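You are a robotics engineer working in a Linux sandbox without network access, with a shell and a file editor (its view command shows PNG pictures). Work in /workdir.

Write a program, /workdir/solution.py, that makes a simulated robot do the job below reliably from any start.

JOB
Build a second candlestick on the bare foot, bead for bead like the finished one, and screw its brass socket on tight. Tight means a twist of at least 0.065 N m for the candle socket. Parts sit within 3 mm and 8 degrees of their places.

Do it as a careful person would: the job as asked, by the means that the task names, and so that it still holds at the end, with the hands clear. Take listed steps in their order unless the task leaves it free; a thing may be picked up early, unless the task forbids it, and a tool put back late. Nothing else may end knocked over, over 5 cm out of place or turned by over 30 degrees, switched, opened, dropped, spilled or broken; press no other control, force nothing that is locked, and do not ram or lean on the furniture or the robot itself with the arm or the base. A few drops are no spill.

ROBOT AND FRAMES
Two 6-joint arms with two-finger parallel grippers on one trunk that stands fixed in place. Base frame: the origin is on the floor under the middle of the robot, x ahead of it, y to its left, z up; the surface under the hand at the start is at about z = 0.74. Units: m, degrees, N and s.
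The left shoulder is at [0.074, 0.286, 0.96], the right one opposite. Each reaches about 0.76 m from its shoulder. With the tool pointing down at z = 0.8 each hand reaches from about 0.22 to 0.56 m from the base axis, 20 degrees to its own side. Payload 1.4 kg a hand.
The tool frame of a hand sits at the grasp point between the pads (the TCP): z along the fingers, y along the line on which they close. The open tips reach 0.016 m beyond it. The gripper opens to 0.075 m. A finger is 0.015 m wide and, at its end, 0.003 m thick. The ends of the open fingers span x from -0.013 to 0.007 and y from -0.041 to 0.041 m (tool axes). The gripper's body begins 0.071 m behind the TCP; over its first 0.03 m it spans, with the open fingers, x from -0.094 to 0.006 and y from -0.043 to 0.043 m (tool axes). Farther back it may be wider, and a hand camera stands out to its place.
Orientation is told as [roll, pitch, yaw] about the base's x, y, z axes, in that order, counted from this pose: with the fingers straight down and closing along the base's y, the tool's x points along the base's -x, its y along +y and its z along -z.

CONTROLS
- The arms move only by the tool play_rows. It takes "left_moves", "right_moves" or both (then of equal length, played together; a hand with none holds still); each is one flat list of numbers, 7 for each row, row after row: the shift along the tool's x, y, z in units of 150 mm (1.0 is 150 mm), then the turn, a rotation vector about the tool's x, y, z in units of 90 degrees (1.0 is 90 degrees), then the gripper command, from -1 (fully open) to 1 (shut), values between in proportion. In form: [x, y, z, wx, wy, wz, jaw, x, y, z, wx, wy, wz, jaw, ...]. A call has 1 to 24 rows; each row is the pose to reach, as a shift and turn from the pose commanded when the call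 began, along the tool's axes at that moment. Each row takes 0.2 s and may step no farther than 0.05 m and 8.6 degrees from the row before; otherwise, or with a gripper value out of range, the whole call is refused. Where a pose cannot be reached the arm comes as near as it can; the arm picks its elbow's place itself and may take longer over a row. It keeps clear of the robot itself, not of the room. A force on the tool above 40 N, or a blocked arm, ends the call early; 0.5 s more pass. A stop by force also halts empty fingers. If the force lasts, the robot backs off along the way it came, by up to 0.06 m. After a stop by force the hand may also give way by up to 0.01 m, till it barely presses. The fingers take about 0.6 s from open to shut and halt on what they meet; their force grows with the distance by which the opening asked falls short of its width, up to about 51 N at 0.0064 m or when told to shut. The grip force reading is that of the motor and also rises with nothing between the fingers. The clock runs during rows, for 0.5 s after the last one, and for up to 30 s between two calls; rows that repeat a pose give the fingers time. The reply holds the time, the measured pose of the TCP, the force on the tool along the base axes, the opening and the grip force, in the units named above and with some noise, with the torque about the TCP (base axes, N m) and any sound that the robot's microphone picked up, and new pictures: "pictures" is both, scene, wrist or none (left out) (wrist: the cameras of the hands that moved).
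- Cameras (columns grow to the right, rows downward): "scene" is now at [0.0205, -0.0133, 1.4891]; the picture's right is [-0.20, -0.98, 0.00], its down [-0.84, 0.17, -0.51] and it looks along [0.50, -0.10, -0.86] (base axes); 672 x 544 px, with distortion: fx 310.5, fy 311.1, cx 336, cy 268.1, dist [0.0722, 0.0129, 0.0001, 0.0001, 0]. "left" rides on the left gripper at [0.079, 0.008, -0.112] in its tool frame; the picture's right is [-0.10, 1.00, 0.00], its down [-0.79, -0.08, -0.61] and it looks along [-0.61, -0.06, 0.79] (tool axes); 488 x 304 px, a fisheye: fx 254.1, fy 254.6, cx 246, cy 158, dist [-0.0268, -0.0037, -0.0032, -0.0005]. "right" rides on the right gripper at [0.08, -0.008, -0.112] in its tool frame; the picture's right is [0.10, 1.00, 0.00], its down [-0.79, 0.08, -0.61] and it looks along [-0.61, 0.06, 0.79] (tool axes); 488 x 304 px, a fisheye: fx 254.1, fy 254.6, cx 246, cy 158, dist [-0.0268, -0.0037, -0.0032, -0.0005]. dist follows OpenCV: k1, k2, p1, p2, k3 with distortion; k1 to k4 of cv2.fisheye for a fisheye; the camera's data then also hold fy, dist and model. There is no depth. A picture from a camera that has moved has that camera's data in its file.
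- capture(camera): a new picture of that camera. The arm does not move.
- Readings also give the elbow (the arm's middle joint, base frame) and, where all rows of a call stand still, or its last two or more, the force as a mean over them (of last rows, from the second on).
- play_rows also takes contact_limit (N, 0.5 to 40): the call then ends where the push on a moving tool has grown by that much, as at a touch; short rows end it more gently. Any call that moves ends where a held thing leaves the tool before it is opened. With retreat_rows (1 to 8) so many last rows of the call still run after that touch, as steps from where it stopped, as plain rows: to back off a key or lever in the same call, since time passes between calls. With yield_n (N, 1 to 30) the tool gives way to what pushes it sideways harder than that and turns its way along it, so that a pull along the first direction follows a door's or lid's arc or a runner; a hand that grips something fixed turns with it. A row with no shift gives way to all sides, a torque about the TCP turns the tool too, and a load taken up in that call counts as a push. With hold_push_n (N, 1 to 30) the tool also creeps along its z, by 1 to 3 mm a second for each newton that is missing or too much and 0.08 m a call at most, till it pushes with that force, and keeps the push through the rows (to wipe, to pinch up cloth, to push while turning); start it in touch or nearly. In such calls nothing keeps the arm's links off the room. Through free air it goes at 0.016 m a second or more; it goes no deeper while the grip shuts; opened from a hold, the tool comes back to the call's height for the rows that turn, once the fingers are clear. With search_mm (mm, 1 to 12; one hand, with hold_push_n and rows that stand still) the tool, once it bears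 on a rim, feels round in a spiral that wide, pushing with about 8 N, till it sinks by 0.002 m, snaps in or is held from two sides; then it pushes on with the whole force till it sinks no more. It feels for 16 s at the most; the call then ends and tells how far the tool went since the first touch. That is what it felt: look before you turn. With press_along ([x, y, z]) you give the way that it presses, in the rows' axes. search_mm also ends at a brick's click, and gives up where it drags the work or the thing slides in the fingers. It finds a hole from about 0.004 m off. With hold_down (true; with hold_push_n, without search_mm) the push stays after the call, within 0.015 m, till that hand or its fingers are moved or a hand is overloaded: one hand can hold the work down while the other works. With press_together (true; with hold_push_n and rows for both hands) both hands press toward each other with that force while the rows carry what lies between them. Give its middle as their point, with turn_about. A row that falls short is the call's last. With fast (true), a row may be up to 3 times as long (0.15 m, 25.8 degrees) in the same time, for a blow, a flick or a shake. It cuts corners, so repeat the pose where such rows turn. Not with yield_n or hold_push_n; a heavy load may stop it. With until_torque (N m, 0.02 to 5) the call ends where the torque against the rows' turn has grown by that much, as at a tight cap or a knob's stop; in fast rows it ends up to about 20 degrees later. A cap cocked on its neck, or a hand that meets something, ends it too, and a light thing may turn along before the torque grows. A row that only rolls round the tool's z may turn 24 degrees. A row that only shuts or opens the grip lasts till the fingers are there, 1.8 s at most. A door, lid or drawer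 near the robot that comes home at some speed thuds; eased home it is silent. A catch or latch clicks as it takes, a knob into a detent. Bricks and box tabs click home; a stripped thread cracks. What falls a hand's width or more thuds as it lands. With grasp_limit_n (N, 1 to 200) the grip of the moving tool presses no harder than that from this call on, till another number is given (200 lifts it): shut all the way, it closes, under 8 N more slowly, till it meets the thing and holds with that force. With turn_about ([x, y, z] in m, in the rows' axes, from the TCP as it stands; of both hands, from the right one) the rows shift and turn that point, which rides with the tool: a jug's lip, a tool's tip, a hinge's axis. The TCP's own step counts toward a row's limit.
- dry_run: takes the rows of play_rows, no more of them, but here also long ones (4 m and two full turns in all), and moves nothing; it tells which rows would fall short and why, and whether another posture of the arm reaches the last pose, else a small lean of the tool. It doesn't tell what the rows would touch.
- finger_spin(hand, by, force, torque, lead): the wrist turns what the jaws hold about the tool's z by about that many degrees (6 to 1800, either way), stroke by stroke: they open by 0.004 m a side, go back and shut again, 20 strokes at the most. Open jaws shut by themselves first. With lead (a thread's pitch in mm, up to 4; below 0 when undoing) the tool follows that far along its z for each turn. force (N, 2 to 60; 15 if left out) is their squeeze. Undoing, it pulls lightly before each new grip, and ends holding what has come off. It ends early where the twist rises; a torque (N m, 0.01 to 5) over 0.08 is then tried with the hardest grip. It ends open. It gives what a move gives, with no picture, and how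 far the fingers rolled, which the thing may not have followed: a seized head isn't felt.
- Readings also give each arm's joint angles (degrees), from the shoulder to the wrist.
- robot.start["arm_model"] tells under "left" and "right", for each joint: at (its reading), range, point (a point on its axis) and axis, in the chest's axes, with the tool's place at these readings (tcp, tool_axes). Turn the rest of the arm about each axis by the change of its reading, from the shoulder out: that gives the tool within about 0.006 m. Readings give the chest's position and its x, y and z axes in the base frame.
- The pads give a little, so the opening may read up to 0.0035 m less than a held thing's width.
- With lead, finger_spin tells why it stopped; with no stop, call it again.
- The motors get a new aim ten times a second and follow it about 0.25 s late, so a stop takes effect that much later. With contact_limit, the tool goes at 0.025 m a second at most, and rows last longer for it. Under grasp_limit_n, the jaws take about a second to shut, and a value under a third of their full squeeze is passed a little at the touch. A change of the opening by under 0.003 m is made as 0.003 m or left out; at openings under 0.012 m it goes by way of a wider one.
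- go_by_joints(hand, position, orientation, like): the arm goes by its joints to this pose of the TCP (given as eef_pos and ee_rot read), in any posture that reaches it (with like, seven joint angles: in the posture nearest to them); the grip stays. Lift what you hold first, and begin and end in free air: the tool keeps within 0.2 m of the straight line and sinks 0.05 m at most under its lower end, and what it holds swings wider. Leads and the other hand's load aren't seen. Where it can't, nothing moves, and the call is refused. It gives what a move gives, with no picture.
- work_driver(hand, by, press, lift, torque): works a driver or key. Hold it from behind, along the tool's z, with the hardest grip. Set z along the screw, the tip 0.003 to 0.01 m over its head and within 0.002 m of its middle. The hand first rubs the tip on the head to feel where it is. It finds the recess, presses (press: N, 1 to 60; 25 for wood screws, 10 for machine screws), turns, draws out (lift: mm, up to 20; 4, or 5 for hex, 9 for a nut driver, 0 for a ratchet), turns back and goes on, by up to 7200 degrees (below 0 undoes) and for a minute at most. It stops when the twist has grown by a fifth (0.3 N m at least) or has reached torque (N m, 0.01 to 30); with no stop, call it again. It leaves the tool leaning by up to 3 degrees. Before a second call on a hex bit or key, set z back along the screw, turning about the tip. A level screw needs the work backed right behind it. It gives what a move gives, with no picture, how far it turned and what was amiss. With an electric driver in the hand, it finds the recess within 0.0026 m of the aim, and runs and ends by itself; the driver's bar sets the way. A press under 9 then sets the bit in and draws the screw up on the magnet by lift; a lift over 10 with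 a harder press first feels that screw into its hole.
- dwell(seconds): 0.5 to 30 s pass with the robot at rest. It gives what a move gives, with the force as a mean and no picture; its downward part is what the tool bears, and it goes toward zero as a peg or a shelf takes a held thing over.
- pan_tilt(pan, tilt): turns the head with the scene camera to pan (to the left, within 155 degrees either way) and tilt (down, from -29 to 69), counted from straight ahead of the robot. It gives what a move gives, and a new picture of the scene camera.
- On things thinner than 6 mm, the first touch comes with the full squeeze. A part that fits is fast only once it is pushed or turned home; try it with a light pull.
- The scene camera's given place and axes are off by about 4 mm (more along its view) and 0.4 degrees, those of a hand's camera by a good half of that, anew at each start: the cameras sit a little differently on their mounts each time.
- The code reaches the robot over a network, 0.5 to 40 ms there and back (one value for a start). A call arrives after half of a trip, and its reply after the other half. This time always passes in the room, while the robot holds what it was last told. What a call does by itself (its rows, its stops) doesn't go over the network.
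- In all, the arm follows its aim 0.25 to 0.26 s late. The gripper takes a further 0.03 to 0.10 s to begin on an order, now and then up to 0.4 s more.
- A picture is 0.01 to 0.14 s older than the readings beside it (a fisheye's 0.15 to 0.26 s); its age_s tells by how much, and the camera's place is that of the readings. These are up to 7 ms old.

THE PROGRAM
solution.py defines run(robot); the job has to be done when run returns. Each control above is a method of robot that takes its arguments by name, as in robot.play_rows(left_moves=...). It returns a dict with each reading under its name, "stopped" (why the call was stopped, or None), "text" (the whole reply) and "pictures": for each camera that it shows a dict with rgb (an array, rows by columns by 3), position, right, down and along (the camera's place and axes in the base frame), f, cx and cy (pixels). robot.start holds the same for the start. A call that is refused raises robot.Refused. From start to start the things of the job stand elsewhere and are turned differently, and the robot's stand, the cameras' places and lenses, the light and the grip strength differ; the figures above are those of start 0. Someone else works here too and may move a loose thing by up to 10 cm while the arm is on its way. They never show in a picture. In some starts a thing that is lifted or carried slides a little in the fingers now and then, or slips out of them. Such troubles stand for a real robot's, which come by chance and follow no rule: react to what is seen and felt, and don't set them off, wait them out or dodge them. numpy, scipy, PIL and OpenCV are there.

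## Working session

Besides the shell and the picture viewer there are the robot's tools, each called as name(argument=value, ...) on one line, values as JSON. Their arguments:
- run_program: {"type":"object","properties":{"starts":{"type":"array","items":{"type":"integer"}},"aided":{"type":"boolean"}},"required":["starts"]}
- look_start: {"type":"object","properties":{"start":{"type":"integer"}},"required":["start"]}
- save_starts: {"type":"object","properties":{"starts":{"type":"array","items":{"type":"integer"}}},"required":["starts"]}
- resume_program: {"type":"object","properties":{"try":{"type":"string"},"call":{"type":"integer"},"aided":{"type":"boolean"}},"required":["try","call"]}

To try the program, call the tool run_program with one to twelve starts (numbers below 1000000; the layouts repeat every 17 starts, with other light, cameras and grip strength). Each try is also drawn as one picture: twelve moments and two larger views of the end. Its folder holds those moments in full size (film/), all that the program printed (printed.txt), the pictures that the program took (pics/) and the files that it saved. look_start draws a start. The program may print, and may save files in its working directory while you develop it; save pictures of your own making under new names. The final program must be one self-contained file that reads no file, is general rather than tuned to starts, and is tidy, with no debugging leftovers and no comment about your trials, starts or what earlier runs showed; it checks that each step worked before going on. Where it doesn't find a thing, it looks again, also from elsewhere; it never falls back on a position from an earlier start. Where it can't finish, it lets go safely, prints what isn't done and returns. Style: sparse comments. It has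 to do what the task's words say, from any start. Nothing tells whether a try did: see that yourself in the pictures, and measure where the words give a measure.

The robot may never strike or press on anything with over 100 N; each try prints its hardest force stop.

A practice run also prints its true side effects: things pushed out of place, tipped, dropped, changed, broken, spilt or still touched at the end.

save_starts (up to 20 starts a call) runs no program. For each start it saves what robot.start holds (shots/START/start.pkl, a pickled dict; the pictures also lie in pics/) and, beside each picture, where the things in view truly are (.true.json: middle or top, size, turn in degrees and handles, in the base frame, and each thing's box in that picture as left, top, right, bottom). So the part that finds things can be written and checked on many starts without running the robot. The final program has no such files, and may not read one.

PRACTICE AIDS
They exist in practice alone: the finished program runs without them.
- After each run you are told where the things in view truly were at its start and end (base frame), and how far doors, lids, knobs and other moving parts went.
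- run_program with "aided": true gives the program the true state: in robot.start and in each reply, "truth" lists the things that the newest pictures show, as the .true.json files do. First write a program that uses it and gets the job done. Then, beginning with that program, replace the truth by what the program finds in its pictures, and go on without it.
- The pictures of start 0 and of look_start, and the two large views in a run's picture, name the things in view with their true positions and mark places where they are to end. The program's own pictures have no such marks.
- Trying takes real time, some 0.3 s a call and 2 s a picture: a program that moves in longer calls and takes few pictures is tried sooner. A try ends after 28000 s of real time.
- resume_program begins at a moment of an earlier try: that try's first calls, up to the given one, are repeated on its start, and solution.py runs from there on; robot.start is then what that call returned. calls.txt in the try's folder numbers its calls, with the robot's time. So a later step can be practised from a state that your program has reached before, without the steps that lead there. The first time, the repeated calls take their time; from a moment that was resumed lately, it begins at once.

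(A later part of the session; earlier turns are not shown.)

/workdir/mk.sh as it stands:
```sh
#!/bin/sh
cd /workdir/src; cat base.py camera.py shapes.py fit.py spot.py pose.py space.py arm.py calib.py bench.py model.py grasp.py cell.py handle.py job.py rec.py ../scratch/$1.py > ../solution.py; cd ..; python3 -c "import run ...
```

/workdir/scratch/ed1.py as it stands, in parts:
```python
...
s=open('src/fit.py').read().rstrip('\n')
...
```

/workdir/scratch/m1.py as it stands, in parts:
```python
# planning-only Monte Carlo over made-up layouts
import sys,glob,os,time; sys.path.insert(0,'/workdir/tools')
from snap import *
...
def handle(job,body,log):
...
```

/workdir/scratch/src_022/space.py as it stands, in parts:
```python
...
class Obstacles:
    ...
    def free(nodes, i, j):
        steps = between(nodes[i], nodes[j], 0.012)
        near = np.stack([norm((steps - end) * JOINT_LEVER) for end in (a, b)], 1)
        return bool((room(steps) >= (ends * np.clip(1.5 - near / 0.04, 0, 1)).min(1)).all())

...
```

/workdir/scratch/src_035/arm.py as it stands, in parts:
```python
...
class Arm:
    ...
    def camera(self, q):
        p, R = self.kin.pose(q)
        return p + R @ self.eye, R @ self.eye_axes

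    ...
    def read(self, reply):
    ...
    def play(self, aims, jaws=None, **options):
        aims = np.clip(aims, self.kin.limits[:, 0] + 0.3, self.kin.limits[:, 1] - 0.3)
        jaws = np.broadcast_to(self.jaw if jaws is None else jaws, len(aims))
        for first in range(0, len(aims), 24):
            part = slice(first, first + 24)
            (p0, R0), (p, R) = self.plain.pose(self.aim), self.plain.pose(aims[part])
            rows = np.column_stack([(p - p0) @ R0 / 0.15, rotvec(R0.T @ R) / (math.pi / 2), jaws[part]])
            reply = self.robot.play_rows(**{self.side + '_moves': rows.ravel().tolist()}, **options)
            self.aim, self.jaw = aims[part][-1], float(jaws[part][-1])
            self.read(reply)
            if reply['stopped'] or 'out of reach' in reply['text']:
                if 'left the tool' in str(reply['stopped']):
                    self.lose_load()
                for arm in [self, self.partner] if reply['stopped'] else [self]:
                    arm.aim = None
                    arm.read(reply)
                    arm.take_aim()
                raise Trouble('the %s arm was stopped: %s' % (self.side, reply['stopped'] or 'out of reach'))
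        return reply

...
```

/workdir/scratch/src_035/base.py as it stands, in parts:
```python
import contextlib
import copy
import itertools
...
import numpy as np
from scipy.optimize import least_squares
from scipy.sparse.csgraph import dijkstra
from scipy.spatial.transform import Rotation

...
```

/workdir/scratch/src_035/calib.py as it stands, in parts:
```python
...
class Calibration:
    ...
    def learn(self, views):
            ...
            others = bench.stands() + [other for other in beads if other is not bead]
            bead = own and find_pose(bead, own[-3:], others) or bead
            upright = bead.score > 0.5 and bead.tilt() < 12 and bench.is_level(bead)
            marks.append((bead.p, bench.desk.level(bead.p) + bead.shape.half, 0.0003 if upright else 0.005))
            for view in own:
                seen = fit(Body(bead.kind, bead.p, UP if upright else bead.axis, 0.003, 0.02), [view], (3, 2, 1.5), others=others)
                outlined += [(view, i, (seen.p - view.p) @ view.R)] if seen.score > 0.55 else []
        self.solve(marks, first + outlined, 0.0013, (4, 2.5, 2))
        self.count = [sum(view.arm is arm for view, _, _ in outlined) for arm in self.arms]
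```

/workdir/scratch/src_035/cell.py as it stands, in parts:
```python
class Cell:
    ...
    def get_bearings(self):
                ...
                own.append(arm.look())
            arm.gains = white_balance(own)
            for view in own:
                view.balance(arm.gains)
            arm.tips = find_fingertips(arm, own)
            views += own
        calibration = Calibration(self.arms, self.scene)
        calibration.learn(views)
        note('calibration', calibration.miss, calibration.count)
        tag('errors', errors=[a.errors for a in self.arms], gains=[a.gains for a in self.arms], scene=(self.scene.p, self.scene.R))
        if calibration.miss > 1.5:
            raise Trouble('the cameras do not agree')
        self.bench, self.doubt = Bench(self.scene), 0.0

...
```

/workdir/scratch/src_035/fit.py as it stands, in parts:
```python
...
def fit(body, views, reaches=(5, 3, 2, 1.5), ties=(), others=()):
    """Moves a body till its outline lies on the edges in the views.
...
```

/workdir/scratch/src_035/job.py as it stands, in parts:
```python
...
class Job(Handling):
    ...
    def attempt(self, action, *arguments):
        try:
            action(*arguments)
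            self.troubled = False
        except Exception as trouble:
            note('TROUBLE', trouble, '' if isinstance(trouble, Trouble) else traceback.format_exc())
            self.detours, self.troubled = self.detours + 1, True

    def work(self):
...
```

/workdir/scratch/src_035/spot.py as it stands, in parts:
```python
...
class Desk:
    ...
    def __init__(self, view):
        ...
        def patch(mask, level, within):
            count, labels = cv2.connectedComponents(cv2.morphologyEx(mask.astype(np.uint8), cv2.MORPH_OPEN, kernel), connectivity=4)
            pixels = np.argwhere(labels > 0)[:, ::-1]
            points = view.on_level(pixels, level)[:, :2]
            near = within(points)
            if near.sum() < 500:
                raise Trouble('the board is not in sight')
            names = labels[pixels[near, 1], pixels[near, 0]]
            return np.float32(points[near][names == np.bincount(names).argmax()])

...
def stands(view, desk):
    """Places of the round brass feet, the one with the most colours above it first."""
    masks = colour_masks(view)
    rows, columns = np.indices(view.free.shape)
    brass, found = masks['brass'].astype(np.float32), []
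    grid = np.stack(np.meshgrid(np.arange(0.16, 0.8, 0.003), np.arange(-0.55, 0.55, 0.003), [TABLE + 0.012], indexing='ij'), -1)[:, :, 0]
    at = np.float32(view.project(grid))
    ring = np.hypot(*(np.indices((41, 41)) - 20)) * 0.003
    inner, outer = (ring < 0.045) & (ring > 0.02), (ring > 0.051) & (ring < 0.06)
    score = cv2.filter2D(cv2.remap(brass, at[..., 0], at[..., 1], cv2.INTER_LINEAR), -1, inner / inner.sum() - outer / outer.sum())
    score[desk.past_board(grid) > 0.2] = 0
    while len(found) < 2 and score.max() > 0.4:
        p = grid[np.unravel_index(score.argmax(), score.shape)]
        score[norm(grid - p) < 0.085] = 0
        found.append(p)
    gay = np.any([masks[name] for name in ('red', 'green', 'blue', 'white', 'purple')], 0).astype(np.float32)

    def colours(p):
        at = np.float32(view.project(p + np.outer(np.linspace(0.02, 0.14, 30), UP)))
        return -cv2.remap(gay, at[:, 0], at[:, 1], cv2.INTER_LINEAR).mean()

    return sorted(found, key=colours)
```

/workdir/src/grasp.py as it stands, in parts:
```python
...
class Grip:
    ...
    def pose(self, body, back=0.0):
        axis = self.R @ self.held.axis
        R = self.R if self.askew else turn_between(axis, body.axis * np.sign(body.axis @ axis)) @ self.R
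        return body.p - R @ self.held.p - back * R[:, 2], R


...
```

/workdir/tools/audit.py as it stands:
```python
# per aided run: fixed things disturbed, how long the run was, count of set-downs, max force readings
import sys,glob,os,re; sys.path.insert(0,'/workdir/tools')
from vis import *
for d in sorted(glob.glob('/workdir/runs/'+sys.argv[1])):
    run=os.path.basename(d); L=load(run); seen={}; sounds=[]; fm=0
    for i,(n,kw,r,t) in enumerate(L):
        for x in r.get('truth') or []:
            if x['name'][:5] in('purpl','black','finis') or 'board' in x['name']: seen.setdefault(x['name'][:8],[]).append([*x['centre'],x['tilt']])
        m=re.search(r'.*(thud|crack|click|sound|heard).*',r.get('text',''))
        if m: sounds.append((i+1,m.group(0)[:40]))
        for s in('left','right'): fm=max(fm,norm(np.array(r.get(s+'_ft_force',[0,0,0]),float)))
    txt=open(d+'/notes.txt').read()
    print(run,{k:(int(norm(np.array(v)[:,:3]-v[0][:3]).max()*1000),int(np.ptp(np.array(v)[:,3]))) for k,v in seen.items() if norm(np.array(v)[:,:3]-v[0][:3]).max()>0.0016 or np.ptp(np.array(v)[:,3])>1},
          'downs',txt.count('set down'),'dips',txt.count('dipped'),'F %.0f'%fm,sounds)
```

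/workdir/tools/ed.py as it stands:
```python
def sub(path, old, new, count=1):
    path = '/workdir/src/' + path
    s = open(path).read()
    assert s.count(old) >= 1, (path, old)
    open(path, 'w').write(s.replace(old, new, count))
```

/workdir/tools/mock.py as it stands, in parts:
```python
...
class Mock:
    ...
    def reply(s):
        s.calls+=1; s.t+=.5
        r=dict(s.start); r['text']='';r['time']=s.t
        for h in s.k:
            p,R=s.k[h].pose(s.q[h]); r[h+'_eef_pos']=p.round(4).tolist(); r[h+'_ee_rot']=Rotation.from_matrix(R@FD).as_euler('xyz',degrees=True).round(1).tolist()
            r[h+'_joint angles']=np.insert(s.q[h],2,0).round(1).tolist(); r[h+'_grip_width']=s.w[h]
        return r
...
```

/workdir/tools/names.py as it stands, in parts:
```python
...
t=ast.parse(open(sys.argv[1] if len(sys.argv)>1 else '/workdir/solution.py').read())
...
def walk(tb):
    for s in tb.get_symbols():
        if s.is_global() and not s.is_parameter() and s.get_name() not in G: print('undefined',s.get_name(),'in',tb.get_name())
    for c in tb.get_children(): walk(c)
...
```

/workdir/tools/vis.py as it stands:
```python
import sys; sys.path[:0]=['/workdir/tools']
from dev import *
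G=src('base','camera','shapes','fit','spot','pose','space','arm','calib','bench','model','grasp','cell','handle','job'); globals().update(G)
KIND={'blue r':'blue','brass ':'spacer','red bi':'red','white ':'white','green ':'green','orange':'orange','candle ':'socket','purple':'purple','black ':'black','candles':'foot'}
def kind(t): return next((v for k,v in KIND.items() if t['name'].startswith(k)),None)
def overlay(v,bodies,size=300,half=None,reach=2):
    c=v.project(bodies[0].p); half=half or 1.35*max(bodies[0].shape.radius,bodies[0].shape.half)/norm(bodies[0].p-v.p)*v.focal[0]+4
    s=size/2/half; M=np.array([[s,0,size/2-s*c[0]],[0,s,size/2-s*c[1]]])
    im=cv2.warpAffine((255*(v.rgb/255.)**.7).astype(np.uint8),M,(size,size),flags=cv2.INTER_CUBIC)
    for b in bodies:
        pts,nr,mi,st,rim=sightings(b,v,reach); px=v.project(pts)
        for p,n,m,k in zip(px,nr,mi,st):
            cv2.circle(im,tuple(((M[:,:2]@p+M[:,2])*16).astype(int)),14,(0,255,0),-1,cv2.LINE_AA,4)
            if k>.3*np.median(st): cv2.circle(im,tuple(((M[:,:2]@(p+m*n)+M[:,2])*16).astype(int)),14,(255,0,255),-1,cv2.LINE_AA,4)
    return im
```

run_program(starts=[344,345,346], aided=true)

```text
start 344: the program crashed; ended at 489 s after 206 calls; force stops 0; side effects: none; picture: runs/036_start344/film.png
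truly, at the start (base frame, m): candlestick foot middle [0.504, 0.039, 0.834], turned -90.0 degrees; blue round bead middle [0.518, -0.078, 0.764], turned 4.0 degrees; brass spacer bead middle [0.405, 0.139, 0.755], turned -90.0 degrees; red bicone bead middle [0.551, 0.125, 0.762], turned -78.0 degrees; white disc bead middle [0.353, 0.252, 0.753], turned -29.0 degrees; green barrel bead middle [0.386, -0.011, 0.764], turned 38.0 degrees; brass spacer bead middle [0.421, 0.205, 0.755], turned 85.0 degrees; orange round bead middle [0.346, 0.106, 0.751], turned 103.0 degrees; candle socket middle [0.523, -0.199, 0.769], turned -104.0 degrees; finished candlestick middle [0.517, 0.229, 0.848], turned -90.0 degrees; black barrel bead middle [0.465, 0.139, 0.764], turned -90.0 degrees; blue project board middle [0.464, 0.039, 0.745], turned -90.0 degrees; purple round bead middle [0.404, -0.173, 0.764], turned -90.0 degrees
truly, at the end (base frame, m): candlestick foot middle [0.301, -0.231, 0.824], turned -96.0 degrees; blue round bead middle [0.518, -0.078, 0.764], turned 4.0 degrees; brass spacer bead middle [0.405, 0.139, 0.755], turned -90.0 degrees; red bicone bead middle [0.551, 0.125, 0.762], turned -78.0 degrees; white disc bead middle [0.353, 0.252, 0.753], turned -29.0 degrees; green barrel bead middle [0.386, -0.011, 0.764], turned 38.0 degrees; brass spacer bead middle [0.421, 0.205, 0.755], turned 85.0 degrees; orange round bead middle [0.346, 0.106, 0.751], turned 103.0 degrees; candle socket middle [0.428, -0.262, 0.759], turned 67.0 degrees; purple round bead middle [0.404, -0.173, 0.764], turned -90.0 degrees; finished candlestick middle [0.517, 0.229, 0.848], turned -90.0 degrees
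flipped True
ready True 3
Traceback (most recent call last):
  File "solution.py", line 2154, in run
    r.save(); pickle.dump(note.snaps, open('snaps.pkl', 'wb'))
              ~~~~~~~~~~~^^^^^^^^^^^^^^^^^^^^^^^^^^^^^^^^^^^^^
AttributeError: Can't get local object 'experiment.<locals>.<lambda>'

start 345: the program crashed; ended at 504 s after 209 calls; force stops 0; side effects: none; picture: runs/036_start345/film.png
truly, at the start (base frame, m): candlestick foot middle [0.563, -0.009, 0.834], turned -86.0 degrees; blue round bead middle [0.409, -0.131, 0.756], turned 141.0 degrees; brass spacer bead middle [0.445, 0.244, 0.751], turned 70.0 degrees; red bicone bead middle [0.612, 0.081, 0.762], turned -87.0 degrees; white disc bead middle [0.403, 0.138, 0.753], turned 85.0 degrees; green barrel bead middle [0.478, -0.018, 0.764], turned -140.0 degrees; brass spacer bead middle [0.554, 0.08, 0.755], turned -84.0 degrees; orange round bead middle [0.47, 0.191, 0.761], turned 69.0 degrees; candle socket middle [0.566, -0.256, 0.769], turned -93.0 degrees; finished candlestick middle [0.563, 0.182, 0.848], turned -86.0 degrees; black barrel bead middle [0.517, 0.089, 0.764], turned -86.0 degrees; purple round bead middle [0.476, -0.226, 0.764], turned -86.0 degrees; blue project board middle [0.523, -0.011, 0.745], turned -86.0 degrees
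truly, at the end (base frame, m): candlestick foot middle [0.376, -0.382, 0.824], turned -114.0 degrees; blue round bead middle [0.409, -0.131, 0.756], turned 141.0 degrees; brass spacer bead middle [0.445, 0.244, 0.751], turned 70.0 degrees; red bicone bead middle [0.612, 0.081, 0.762], turned -87.0 degrees; white disc bead middle [0.403, 0.138, 0.753], turned 85.0 degrees; green barrel bead middle [0.478, -0.018, 0.764], turned -140.0 degrees; brass spacer bead middle [0.554, 0.08, 0.755], turned -84.0 degrees; orange round bead middle [0.47, 0.191, 0.761], turned 69.0 degrees; candle socket middle [0.337, -0.184, 0.759], turned -77.0 degrees; purple round bead middle [0.476, -0.226, 0.764], turned -86.0 degrees
flipped True
ready True 3
Traceback (most recent call last):
  File "solution.py", line 2154, in run
    r.save(); pickle.dump(note.snaps, open('snaps.pkl', 'wb'))
              ~~~~~~~~~~~^^^^^^^^^^^^^^^^^^^^^^^^^^^^^^^^^^^^^
AttributeError: Can't get local object 'experiment.<locals>.<lambda>'

start 346: the program crashed; ended at 602 s after 242 calls; force stops 0; side effects: none; picture: runs/036_start346/film.png
truly, at the start (base frame, m): candlestick foot middle [0.561, -0.064, 0.834], turned 95.0 degrees; blue round bead middle [0.413, -0.17, 0.764], turned -142.0 degrees; brass spacer bead middle [0.574, 0.015, 0.755], turned 172.0 degrees; red bicone bead middle [0.391, -0.11, 0.752], turned 171.0 degrees; white disc bead middle [0.441, 0.171, 0.754], turned -105.0 degrees; green barrel bead middle [0.475, -0.044, 0.764], turned 128.0 degrees; brass spacer bead middle [0.424, 0.028, 0.755], turned -6.0 degrees; orange round bead middle [0.58, -0.294, 0.761], turned 178.0 degrees; candle socket middle [0.527, -0.199, 0.769], turned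 27.0 degrees; finished candlestick middle [0.557, 0.109, 0.848], turned -89.0 degrees; black barrel bead middle [0.507, 0.018, 0.764], turned -89.0 degrees; blue project board middle [0.51, -0.082, 0.745], turned -89.0 degrees; purple round bead middle [0.455, -0.295, 0.764], turned -89.0 degrees
truly, at the end (base frame, m): candlestick foot middle [0.361, 0.321, 0.824], turned 137.0 degrees; blue round bead middle [0.413, -0.17, 0.764], turned -142.0 degrees; brass spacer bead middle [0.574, 0.015, 0.755], turned 172.0 degrees; red bicone bead middle [0.391, -0.11, 0.752], turned 171.0 degrees; white disc bead middle [0.441, 0.171, 0.754], turned -105.0 degrees; green barrel bead middle [0.475, -0.044, 0.764], turned 128.0 degrees; brass spacer bead middle [0.424, 0.028, 0.755], turned -6.0 degrees; orange round bead middle [0.58, -0.294, 0.761], turned 178.0 degrees; candle socket middle [0.331, 0.032, 0.759], turned -37.0 degrees; purple round bead middle [0.455, -0.295, 0.764], turned -89.0 degrees
flipped True
ready True 3
Traceback (most recent call last):
  File "solution.py", line 2154, in run
    r.save(); pickle.dump(note.snaps, open('snaps.pkl', 'wb'))
              ~~~~~~~~~~~^^^^^^^^^^^^^^^^^^^^^^^^^^^^^^^^^^^^^
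AttributeError: Can't get local object 'experiment.<locals>.<lambda>'
```

```bash
cd /workdir; for r in runs/036*; do echo $r; grep -E "examined socket|grip socket|TROUBLE|FLIPPED|\] down|closed 0.0[12]" $r/notes.txt | cut -c1-130; done; python3 tools/audit.py '036*'
```

```text
runs/036_start344
[80 191s] down [-0.328 -0.347  0.384] vs [-2.5 -0.5 -0.6] t1
[95 230s] examined socket 2 [ 0.52  -0.197  0.769] 0.9147 0.6709 vs [-3.5  1.9 -0.3] t0
[95 230s] grip socket right 50 False 0.052 0.9875 15.1838
[101 247s] closed 0.0273 0.028 16.7
[107 262s] down [ 5.2 -1.6 -0.9] vs [-2.8  2.4 -1. ] t81
[118 287s] examined socket 2 [ 0.453 -0.263  0.759] 106.0592 0.6839 vs [-2.6  2.6 -0.4] t106
[118 287s] grip socket right -30 False 0.041 1.9878 6.0191
[124 300s] closed 0.0172 0.017 15.7
[130 314s] down [0.2 0.3 1.9] vs [-2.9  2.2  1.9] t180
[139 332s] examined socket 2 [ 0.45  -0.269  0.759] 179.243 0.8017 vs [-1.8  3.   0.2] t180
[139 332s] FLIPPED True
[146 349s] examined socket 2 [ 0.45  -0.269  0.759] 177.872 0.6803 vs [-1.7  2.7 -0. ] t180
[146 349s] grip socket right 50 False 0.041 15.8739 28.2965
[153 367s] closed 0.0172 0.017 13.7
[159 382s] down [-2.6  0.3 -0.1] vs [-1.7  1.3  0.5] t101
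[169 402s] examined socket 2 [ 0.451 -0.276  0.759] 107.3381 0.6495 vs [-2.4  2.1 -0.1] t106
[169 402s] grip socket right -80 False 0.052 1.3912 12.1052
[176 420s] closed 0.0273 0.028 16.8
[182 436s] down [-0.582  0.786  0.715] vs [-2.5  1.9  1.1] t48
[189 452s] examined socket 1 [ 0.44  -0.266  0.759] 0.0025 0.8876 vs [-3.1  1.9 -0. ] t0
[189 452s] grip socket right 0 False 0.052 0.0614 0.1616
[198 470s] closed 0.0275 0.028 16.6
[203 480s] down [-3.8 -0.2 -0.5] vs [-3.   1.8 -0.5] t0
runs/036_start345
[73 176s] down [-1.7 -0.7  0.6] vs [-1.   1.3 -0.4] t1
[83 200s] TROUBLE a foot is not where it was seen 
[95 233s] examined socket 2 [ 0.566 -0.254  0.769] 0.2629 0.8225 vs [-0.4  2.3 -0.3] t0
[95 233s] grip socket right 50 False 0.052 0.8831 15.3803
[104 252s] closed 0.0272 0.028 15.0
[110 267s] down [-1.2 -1.3 -0.2] vs [-1.1  1.8 -0.1] t80
[119 290s] examined socket 2 [ 0.399 -0.26   0.759] 108.1896 0.5462 vs [-0.4  1.5  0.9] t105
[119 290s] grip socket right -30 False 0.041 1.591 5.7059
[129 311s] closed 0.0171 0.017 14.4
[134 324s] down [ 0.  -0.9  3.2] vs [-0.7  2.3  3.2] t178
[143 346s] examined socket 2 [ 0.391 -0.251  0.759] 178.7468 0.7887 vs [-0.7  2.   0. ] t180
[143 346s] FLIPPED True
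[149 363s] examined socket 2 [ 0.391 -0.251  0.759] 179.7906 0.8014 vs [-0.6  2.2  0.1] t180
[149 363s] grip socket right 40 False 0.041 15.7119 28.4154
[155 378s] closed 0.0171 0.017 16.1
[161 392s] down [-4.3 -0.4 -0.1] vs [-0.5  1.6  0.8] t107
[170 413s] examined socket 2 [ 0.389 -0.246  0.759] 104.5417 0.635 vs [-0.2  1.8 -0.1] t106
[170 413s] grip socket right -60 False 0.052 1.6337 11.7336
[179 433s] closed 0.0272 0.028 15.4
[185 447s] down [ 0.5 -1.5  2.1] vs [-1.3  2.5  1.9] t33
[194 467s] examined socket 2 [ 0.389 -0.248  0.76 ] 40.805 0.8534 vs [-0.9  2.1  0. ] t41
[194 467s] grip socket right 0 False 0.052 1.3875 1.4896
[201 484s] closed 0.0272 0.028 15.9
[206 495s] down [-3.6 -1.   0.1] vs [-0.7  1.9  0.1] t1
runs/036_start346
[73 181s] TROUBLE the left arm was stopped: stopped in row 12 (left hand): the held thing left the tool; the commanded pose is now
[100 252s] down [0.  0.7 4.1] vs [-1.6 -0.2  1.5] t0
[115 286s] examined socket 1 [ 0.525 -0.201  0.769] 0.007 0.8335 vs [-1.8 -1.7  0. ] t0
[115 286s] grip socket right 50 False 0.052 0.8472 15.5142
[122 302s] closed 0.0268 0.028 16.9
[128 319s] down [-1.1  0.5  0.2] vs [-2.1 -1.4  0.3] t79
[140 349s] examined socket 2 [0.322 0.022 0.759] 104.6386 0.6513 vs [-1.7 -1.6  0.8] t105
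[140 349s] grip socket right 50 False 0.041 1.1613 5.7132
[149 373s] closed 0.0175 0.017 13.9
[155 390s] down [-1.6 -1.9  0.2] vs [ 0.2 -3.2  0.3] t177
[166 417s] examined socket 2 [0.327 0.019 0.759] 179.57 0.842 vs [-1.3 -0.6  0.1] t180
[166 417s] FLIPPED True
[174 438s] examined socket 2 [0.327 0.02  0.759] 179.5226 0.9072 vs [-1.  -0.5  0.1] t180
[174 438s] grip socket left 50 False 0.041 15.8695 28.2844
[184 458s] closed 0.0175 0.017 14.7
[190 474s] down [-2.2 -0.7  1.8] vs [-2.3 -1.7  1.3] t100
[202 503s] examined socket 2 [0.33  0.003 0.759] 104.9847 0.7091 vs [-1.2 -1.4 -0.2] t106
[202 503s] grip socket left -70 False 0.052 1.618 11.9721
[209 520s] closed 0.0274 0.028 16.7
[214 533s] down [-1.6 -0.6  1.5] vs [-1.7 -1.7  1.5] t41
[225 560s] examined socket 2 [0.338 0.011 0.76 ] 41.1327 0.7968 vs [-1.3 -1.1 -0.2] t42
[225 560s] grip socket left 0 False 0.052 1.6836 1.7304
[234 580s] closed 0.0274 0.028 16.1
[239 592s] down [-0.278  0.798  0.21 ] vs [-1.3 -1.1  0.2] t1
036_start344 {} downs 6 dips 0 F 16 []
036_start345 {} downs 6 dips 0 F 11 []
036_start346 {} downs 6 dips 0 F 14 []
```

```bash
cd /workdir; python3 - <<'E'
import sys; sys.path.insert(0,'/workdir/tools')
from ed import sub
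sub('base.py','''import contextlib
''','''"""Builds a second candlestick like the finished one and screws its socket on tight.

The arms and cameras are first calibrated on the loose beads, and the order of the beads is read off the finished
candlestick. The bare foot is moved to where a hand can work over it. Each part is then measured, set upright and within
reach if need be, lined up with the rod by the hand's camera, threaded, and looked at before the next one is taken.
Lengths are in metres and angles in degrees unless noted.
"""
import contextlib
''')
sub('base.py','''from scipy.optimize import least_squares
from scipy.sparse.csgraph import dijkstra
''','')
sub('calib.py','''        self.count = [sum(view.arm is arm for view, _, _ in outlined) for arm in self.arms]
''','')
sub('cell.py',", calibration.count)",")")
sub('spot.py','''    rows, columns = np.indices(view.free.shape)
''','')
sub('arm.py',"(self.side, reply['stopped'] or 'out of reach'))","(self.side, (reply['stopped'] or 'out of reach').split(';')[0]))")
sub('job.py','''            self.detours, self.troubled = self.detours + 1, True
''','''            print('Setback: %s.' % trouble)
            self.detours, self.troubled = self.detours + 1, True
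''')
E
cat > final.sh <<'E'
#!/bin/sh
cd /workdir/src; cat base.py camera.py shapes.py fit.py spot.py pose.py space.py arm.py calib.py bench.py model.py grasp.py cell.py handle.py job.py | grep -vE '^\s*(note|tag)\(' > ../solution.py; cd ..; python3 -c "import runpy;runpy.run_path('solution.py')"; python3 tools/names.py; python3 tools/dead.py; md5sum solution.py
E
cat > tools/dead.py <<'E'
import ast,collections
src=open('/workdir/solution.py').read(); t=ast.parse(src)
loads={n.id for n in ast.walk(t) if isinstance(n,ast.Name) and isinstance(n.ctx,ast.Load)}|{n.attr for n in ast.walk(t) if isinstance(n,ast.Attribute) and isinstance(n.ctx,ast.Load)}
for n in ast.walk(t):
    if isinstance(n,(ast.FunctionDef,ast.ClassDef)) and n.name not in loads and n.name not in('run','__init__'): print('unused def',n.name)
    if isinstance(n,ast.Attribute) and isinstance(n.ctx,ast.Store) and n.attr not in loads: print('unused attr',n.attr,n.lineno)
    if isinstance(n,ast.alias) and (n.asname or n.name) not in loads: print('unused import',n.name)
    if isinstance(n,ast.FunctionDef):
        L={x.id for x in ast.walk(n) if isinstance(x,ast.Name) and isinstance(x.ctx,ast.Load)}
        for x in {x.id for x in ast.walk(n) if isinstance(x,ast.Name) and isinstance(x.ctx,ast.Store)}|{a.arg for a in n.args.args}:
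            if x not in L and x not in('_','self'): print('unused local',x,'in',n.name)
for n in t.body:
    if isinstance(n,ast.Assign):
        for x in ast.walk(n.targets[0]):
            if isinstance(x,ast.Name) and x.id not in loads: print('unused const',x.id)
L=src.split('\n'); print(len(L),'lines; >120:',sum(len(l)>120 for l in L),'>130:',sum(len(l)>130 for l in L),'max',max(map(len,L)))
for i,l in enumerate(L):
    if l.startswith(('def ','class ')) and (L[i-1] or L[i-2] or not L[i-3]): print('spacing',i+1,l[:40])
E
chmod +x final.sh; ./final.sh; grep -n '#' solution.py; which black autopep8 yapf ruff pyflakes pycodestyle
```

```text
unused local count in __init__
unused local count in patch
2074 lines; >120: 60 >130: 19 max 143
294b8ae861cc0be83f7697268bb58e3b  solution.py
262:# hue, hue tolerance, least saturation, and a mix of red, green and blue in which the colour stands out
662:# a finger's sections from its end to its root: z, x of its back, thickness; its front lies at x = 0.007
960:        slack = 0.0015 if goal[1] < 58 else 0.0028  # far out, the joints creep at every small step
1017:# usual size and spread of the errors of the joint readings (degrees), the arm's root and the camera's mount (mm, degrees)
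1332:# where a part is taken: its width there, the height over its middle, the room below, and how far the fingertips may reach past
1450:    # a socket that is held by its nut is laid crosswise, so that its cup can be reached next
1496:        ceiling = 0.985 if arm.burden > 0 else 2.0  # the heavy foot is carried low
1846:# shifts (m, along the tool's x and y) with which to try a part on the rod's tip
1848:# the twist (N m) beyond that of free turning that has to be felt twice; the socket is tight from 0.065 onwhich: no black in (/usr/local/sbin:/usr/local/bin:/usr/sbin:/usr/bin:/sbin:/bin)
which: no autopep8 in (/usr/local/sbin:/usr/local/bin:/usr/sbin:/usr/bin:/sbin:/bin)
which: no yapf in (/usr/local/sbin:/usr/local/bin:/usr/sbin:/usr/bin:/sbin:/bin)
which: no ruff in (/usr/local/sbin:/usr/local/bin:/usr/sbin:/usr/bin:/sbin:/bin)
which: no pyflakes in (/usr/local/sbin:/usr/local/bin:/usr/sbin:/usr/bin:/sbin:/bin)
which: no pycodestyle in (/usr/local/sbin:/usr/local/bin:/usr/sbin:/usr/bin:/sbin:/bin)
```

```bash
cd /workdir; sed -i 's/count, labels = cv2.connectedComponents(cv2.morphologyEx/_, labels = cv2.connectedComponents(cv2.morphologyEx/' src/spot.py; cp solution.py scratch/before_wrap.py; ./final.sh; cp solution.py scratch/before_wrap.py; cd src; awk 'length>120 && $0 !~ /^ *(note|tag)\(/ {print FILENAME":"FNR":"$0}' base.py camera.py shapes.py fit.py spot.py pose.py space.py arm.py calib.py bench.py model.py grasp.py cell.py handle.py job.py
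```

```text
2074 lines; >120: 60 >130: 18 max 143
72d8ca5a91c803ee521093f483b922e8  solution.py
base.py:156:        moment = 1.25 * elbow[..., 2] - 1.13 * upper[..., 2] + 2.93 * lower[..., 2] + R[..., 2, :] @ [-0.0046, 0, 0.0675]
shapes.py:45:    'socket': Shape('brass', [[(8.5, -19), (8.5, -9.2)], [(8.5, -9.2), (21, -8.2), (21, -6.7)], [(13.2, -6.7), (13.2, 18)],
fit.py:12:        colours = colours + cv2.remap(view.light, at[..., 0], at[..., 1], cv2.INTER_CUBIC, borderMode=cv2.BORDER_REPLICATE) / 3
fit.py:55:            moves = [np.broadcast_to(e, points.shape) for e in np.eye(3)] + [np.cross(t, points - body.p) for t in tilts]
fit.py:72:            step = np.linalg.solve(rows.T * weight @ rows + prior.T @ prior, rows.T @ (weight * wanted) + prior.T @ pull)
spot.py:64:    for contour in cv2.findContours(cv2.morphologyEx(filled, cv2.MORPH_OPEN, kernel), cv2.RETR_EXTERNAL, cv2.CHAIN_APPROX_NONE)[0]:
spot.py:106:            _, labels = cv2.connectedComponents(cv2.morphologyEx(mask.astype(np.uint8), cv2.MORPH_OPEN, kernel), connectivity=4)
spot.py:119:        self.top = hull_of(patch(masks['table'], TABLE, lambda p: (np.abs(self.past_board(p) - 0.15) < 0.145) & (p[:, 0] > 0.18)))
spot.py:137:    grid = np.stack(np.meshgrid(np.arange(0.16, 0.8, 0.003), np.arange(-0.55, 0.55, 0.003), [TABLE + 0.012], indexing='ij'), -1)[:, :, 0]
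spot.py:141:    score = cv2.filter2D(cv2.remap(brass, at[..., 0], at[..., 1], cv2.INTER_LINEAR), -1, inner / inner.sum() - outer / outer.sum())
pose.py:48:    found = [(patch, *patch.at(body.p[2])) for patch in patches(view, colour_masks(view)[body.shape.colour] & ~paint(view, alike, 0.002))]
pose.py:65:        trial = fit(Body(body.kind, p, axis, 0.004, 0.25), views, (6, 4, 2.5, 1.5) if body.kind == 'socket' else (4, 2.5, 1.5), others=others)
space.py:12:        sections = [[(x, side * (gap / 2 + y), z) for x in (0.007, back) for y in (0, thick)] for z, back, thick in FINGER]
space.py:33:    return np.array([[*p, 0.011] for p in body.ring(0.039, -0.077)[::4]] + [[*body.at(h), 0.018] for h in (-0.066, -0.04, -0.01)])
space.py:50:        self.posts, self.balls, self.ground, self.off_trunk = np.array(posts, float).reshape(-1, 5), balls, ground, off_trunk
space.py:61:            gaps = np.minimum(gaps, np.where((out > 0) & (over > 0), np.hypot(out, over), np.maximum(out, over)) - margin)
space.py:100:                q, margin = self.kin.solve(p + self.rng.normal([-0.02, 0, 0.06], 0.07), rot(self.rng.normal(0, 0.25, 3)) @ R)
space.py:132:    """Joint waypoints from a to b: the straight way if it is free, else a way round with as much to spare as can be found."""
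arm.py:108:                raise Trouble('the %s arm was stopped: %s' % (self.side, (reply['stopped'] or 'out of reach').split(';')[0]))
calib.py:3:# usual size and spread of the errors of the joint readings (degrees), the arm's root and the camera's mount (mm, degrees)
calib.py:68:    """Fits the arms' errors, the scene camera's place and the places of marks to the directions in which these were seen."""
calib.py:74:        self.middles = [arm.plain.solve(np.array([0.4, 0.5 * arm.plain.root[1], 0.87]), tool_axes(0))[0] for arm in arms]
calib.py:83:        """marks are (place, height, how far that may be off); sights are (view, mark's index, direction in the camera's axes)."""
calib.py:97:                parts.append((unit(((points[index] - p)[:, None] @ R)[:, 0]) - ways)[:, :2].ravel() / (sharpness if arm else 0.003))
calib.py:128:            marks = [(bead.p, bench.desk.level(bead.p) + bead.shape.half, 0.001 if bench.is_level(bead) else 0.004) for bead in beads]
calib.py:134:            own = sorted((view.arm.place(view) for view, k, _ in sights if k == i), key=lambda view: -norm(view.p - bead.p))
calib.py:140:                seen = fit(Body(bead.kind, bead.p, UP if upright else bead.axis, 0.003, 0.02), [view], (3, 2, 1.5), others=others)
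bench.py:19:        return [Body(kind, self.foot.at(top - SHAPES[kind].half), self.foot.axis) for kind, top in zip(self.stack, tops)]
bench.py:36:        self.model, self.foot = (body if body and norm((body.at(-0.079) - p)[:2]) < 0.009 else Body('foot', p + 0.077 * UP)
bench.py:63:            posts += [(*stand.at(h)[:2], stand.at(h)[2] + r * slope, r, low) for r, h in ((0.048, -0.078), (0.03, -0.071))]
bench.py:67:                parts = [(self.top(), 0.021 if 'socket' in self.stack else 0.017)] + [(h, 0.003) for h in (-0.04, 0.0, 0.04, TIP)]
bench.py:68:            posts += [(*stand.at(h)[:2], stand.at(h)[2], r + slope * (0.04 if stand.examined else h + TIP), tall) for h, r in parts]
bench.py:86:        return np.min([norm(spots[:, :2] - [x, y]) - size - 0.05 * (top > BOARD + 0.1) for x, y, top, size, _ in self.posts(0, 0, skip)], 0)
bench.py:99:        gap = np.minimum(z - TABLE, np.hypot(np.maximum(self.desk.past_board(points) - margin, 0), np.maximum(z - BOARD, 0)))
model.py:14:    trials = [trial(tilt * outward, 0.1 if bare else 0.02) for tilt in ((0, 0.19) if bare and abs(past) < 0.06 else (0,))]
model.py:17:            trials += [fit(trial(np.append(tilt * way, 0), 0.2), views, (10, 6, 4, 2.5, 1.5), others=others) for way in CIRCLE[::step]]
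model.py:22:    """For each colour, its share of the left, middle and right of a stand's front, millimetre by millimetre from the boss up."""
model.py:67:    trials = [fit(Body('socket', seated.at(gap), foot.axis, 0.003, 0.01), views, (4, 2.5, 1.5), ties) for gap in (0, 0.003, 0.006)]
grasp.py:5:# where a part is taken: its width there, the height over its middle, the room below, and how far the fingertips may reach past
grasp.py:45:    """The least room from the hand to the things, to the ground, and to the ground if the board is wider than it seems."""
grasp.py:71:        strain = stretch + slant / 60 + max(0, 8 - min(margins)) / 6 + abs(q[0][5]) / 200 + abs(q[0][4] - 90) / 60 + 15 * (part == 'nut')
grasp.py:77:                tightness = np.maximum([0.01 - room, 0.001 - room, 0.001 - floor, min(floor, 0.001) - edge], 0) @ [330, 1000, 1000, 400]
grasp.py:86:    """The tool's pose, turned about as R, with the held part in line with the rod and its underside that high over the tip."""
grasp.py:102:        q, margins = zip(*(arm.kin.solve(*over_rod(bench.foot, held, R, height)) for height in (0.03, 0, -rod_depth(bench, held))))
grasp.py:106:                ways.append((max(0, 8 - min(margins)) / 4 + abs(yaw) / 120 + abs(q[1][4] - 90) / 30 + max(0, 0.02 - room) / 0.01, R))
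grasp.py:121:    slants = [(resting_cost(held.moved(0, tool_axes(0, slant))), slant) for slant in (lean, 45, 38, 30, 15, 0, -15, -23, -30)]
cell.py:57:            way = [arm.q, goal] if self.bench is None else find_way(arm.kin, arm.q, goal, self.room(arm), (0.012, 0.0, -0.008))
cell.py:116:                costs.append(3 * far / distance + abs(90 - angle(sight, -UP) - dip) / 15 + 2 * norm((q - arm.q) * JOINT_LEVER)
cell.py:124:        costs += 20 * (1 - in_sight(arm, arm.pixels(poses, points[None]), arm.gap, 8).mean(1)) + 100 * (room(poses) < 0.002)
cell.py:130:            points = np.vstack([body.ring(0.03, -0.08)[::18]] + [body.ring(0.012, h)[::18] for h in np.linspace(-0.05, 0.11, 6)])
handle.py:68:            cost += sum(np.maximum(0.17 - norm((spots - thing.p)[:, :2]), 0) * (10 if bench.is_level(thing) else 40) for thing in bench.things)
handle.py:73:        cost += 2 * norm((spots - body.p)[:, :2]) + 40 * np.maximum(0.05 - bench.free_room(spots, [body]) + body.shape.radius, 0)
handle.py:87:            grips += [grip for arm in self.arms for grip in find_grips(arm, bench, body, range(-30, 46, 15), step, least_room, True)]
handle.py:116:        if clearances(arm, bench, [arm.kin.solve(*grip.pose(body))[0]], grip.gap, [body])[0] < min(grip.room - 0.002, -0.003):
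handle.py:183:            astray = fit(Body(held.kind, held.p + [shift, 0, 0], held.axis, 0.004, 0.1), [own], (7, 4, 2.5, 1.5), [(middle, 0.0, 0.0004)])
job.py:4:FEELERS = np.array([(0, 0, 0), (0, 0, 0), (2, 0, 0), (-2, 0, 0), (0, 2, 0), (0, -2, 0), (3.5, 0, 0), (-3.5, 0, 0)]) / 1000
job.py:50:        """Measures the part in the hand and the rod in one picture; gives the way from the part's bore to the rod's tip."""
job.py:65:        arm.follow([above, above + [0, (miss[2] - 0.011) / arm.kin.jacobian(above)[2, 1], 0, 0, 0, 0]], 0.003, free=False)
job.py:76:        height = next((height for height in (0.055, 0.042) if arm.kin.solve(*over_rod(foot, held, R, height))[1] > 2), 0.03)
job.py:236:            print('Not done: the socket is not tight%s.' % (', and still to go on are ' + ', '.join(missing) if missing else ''))
```

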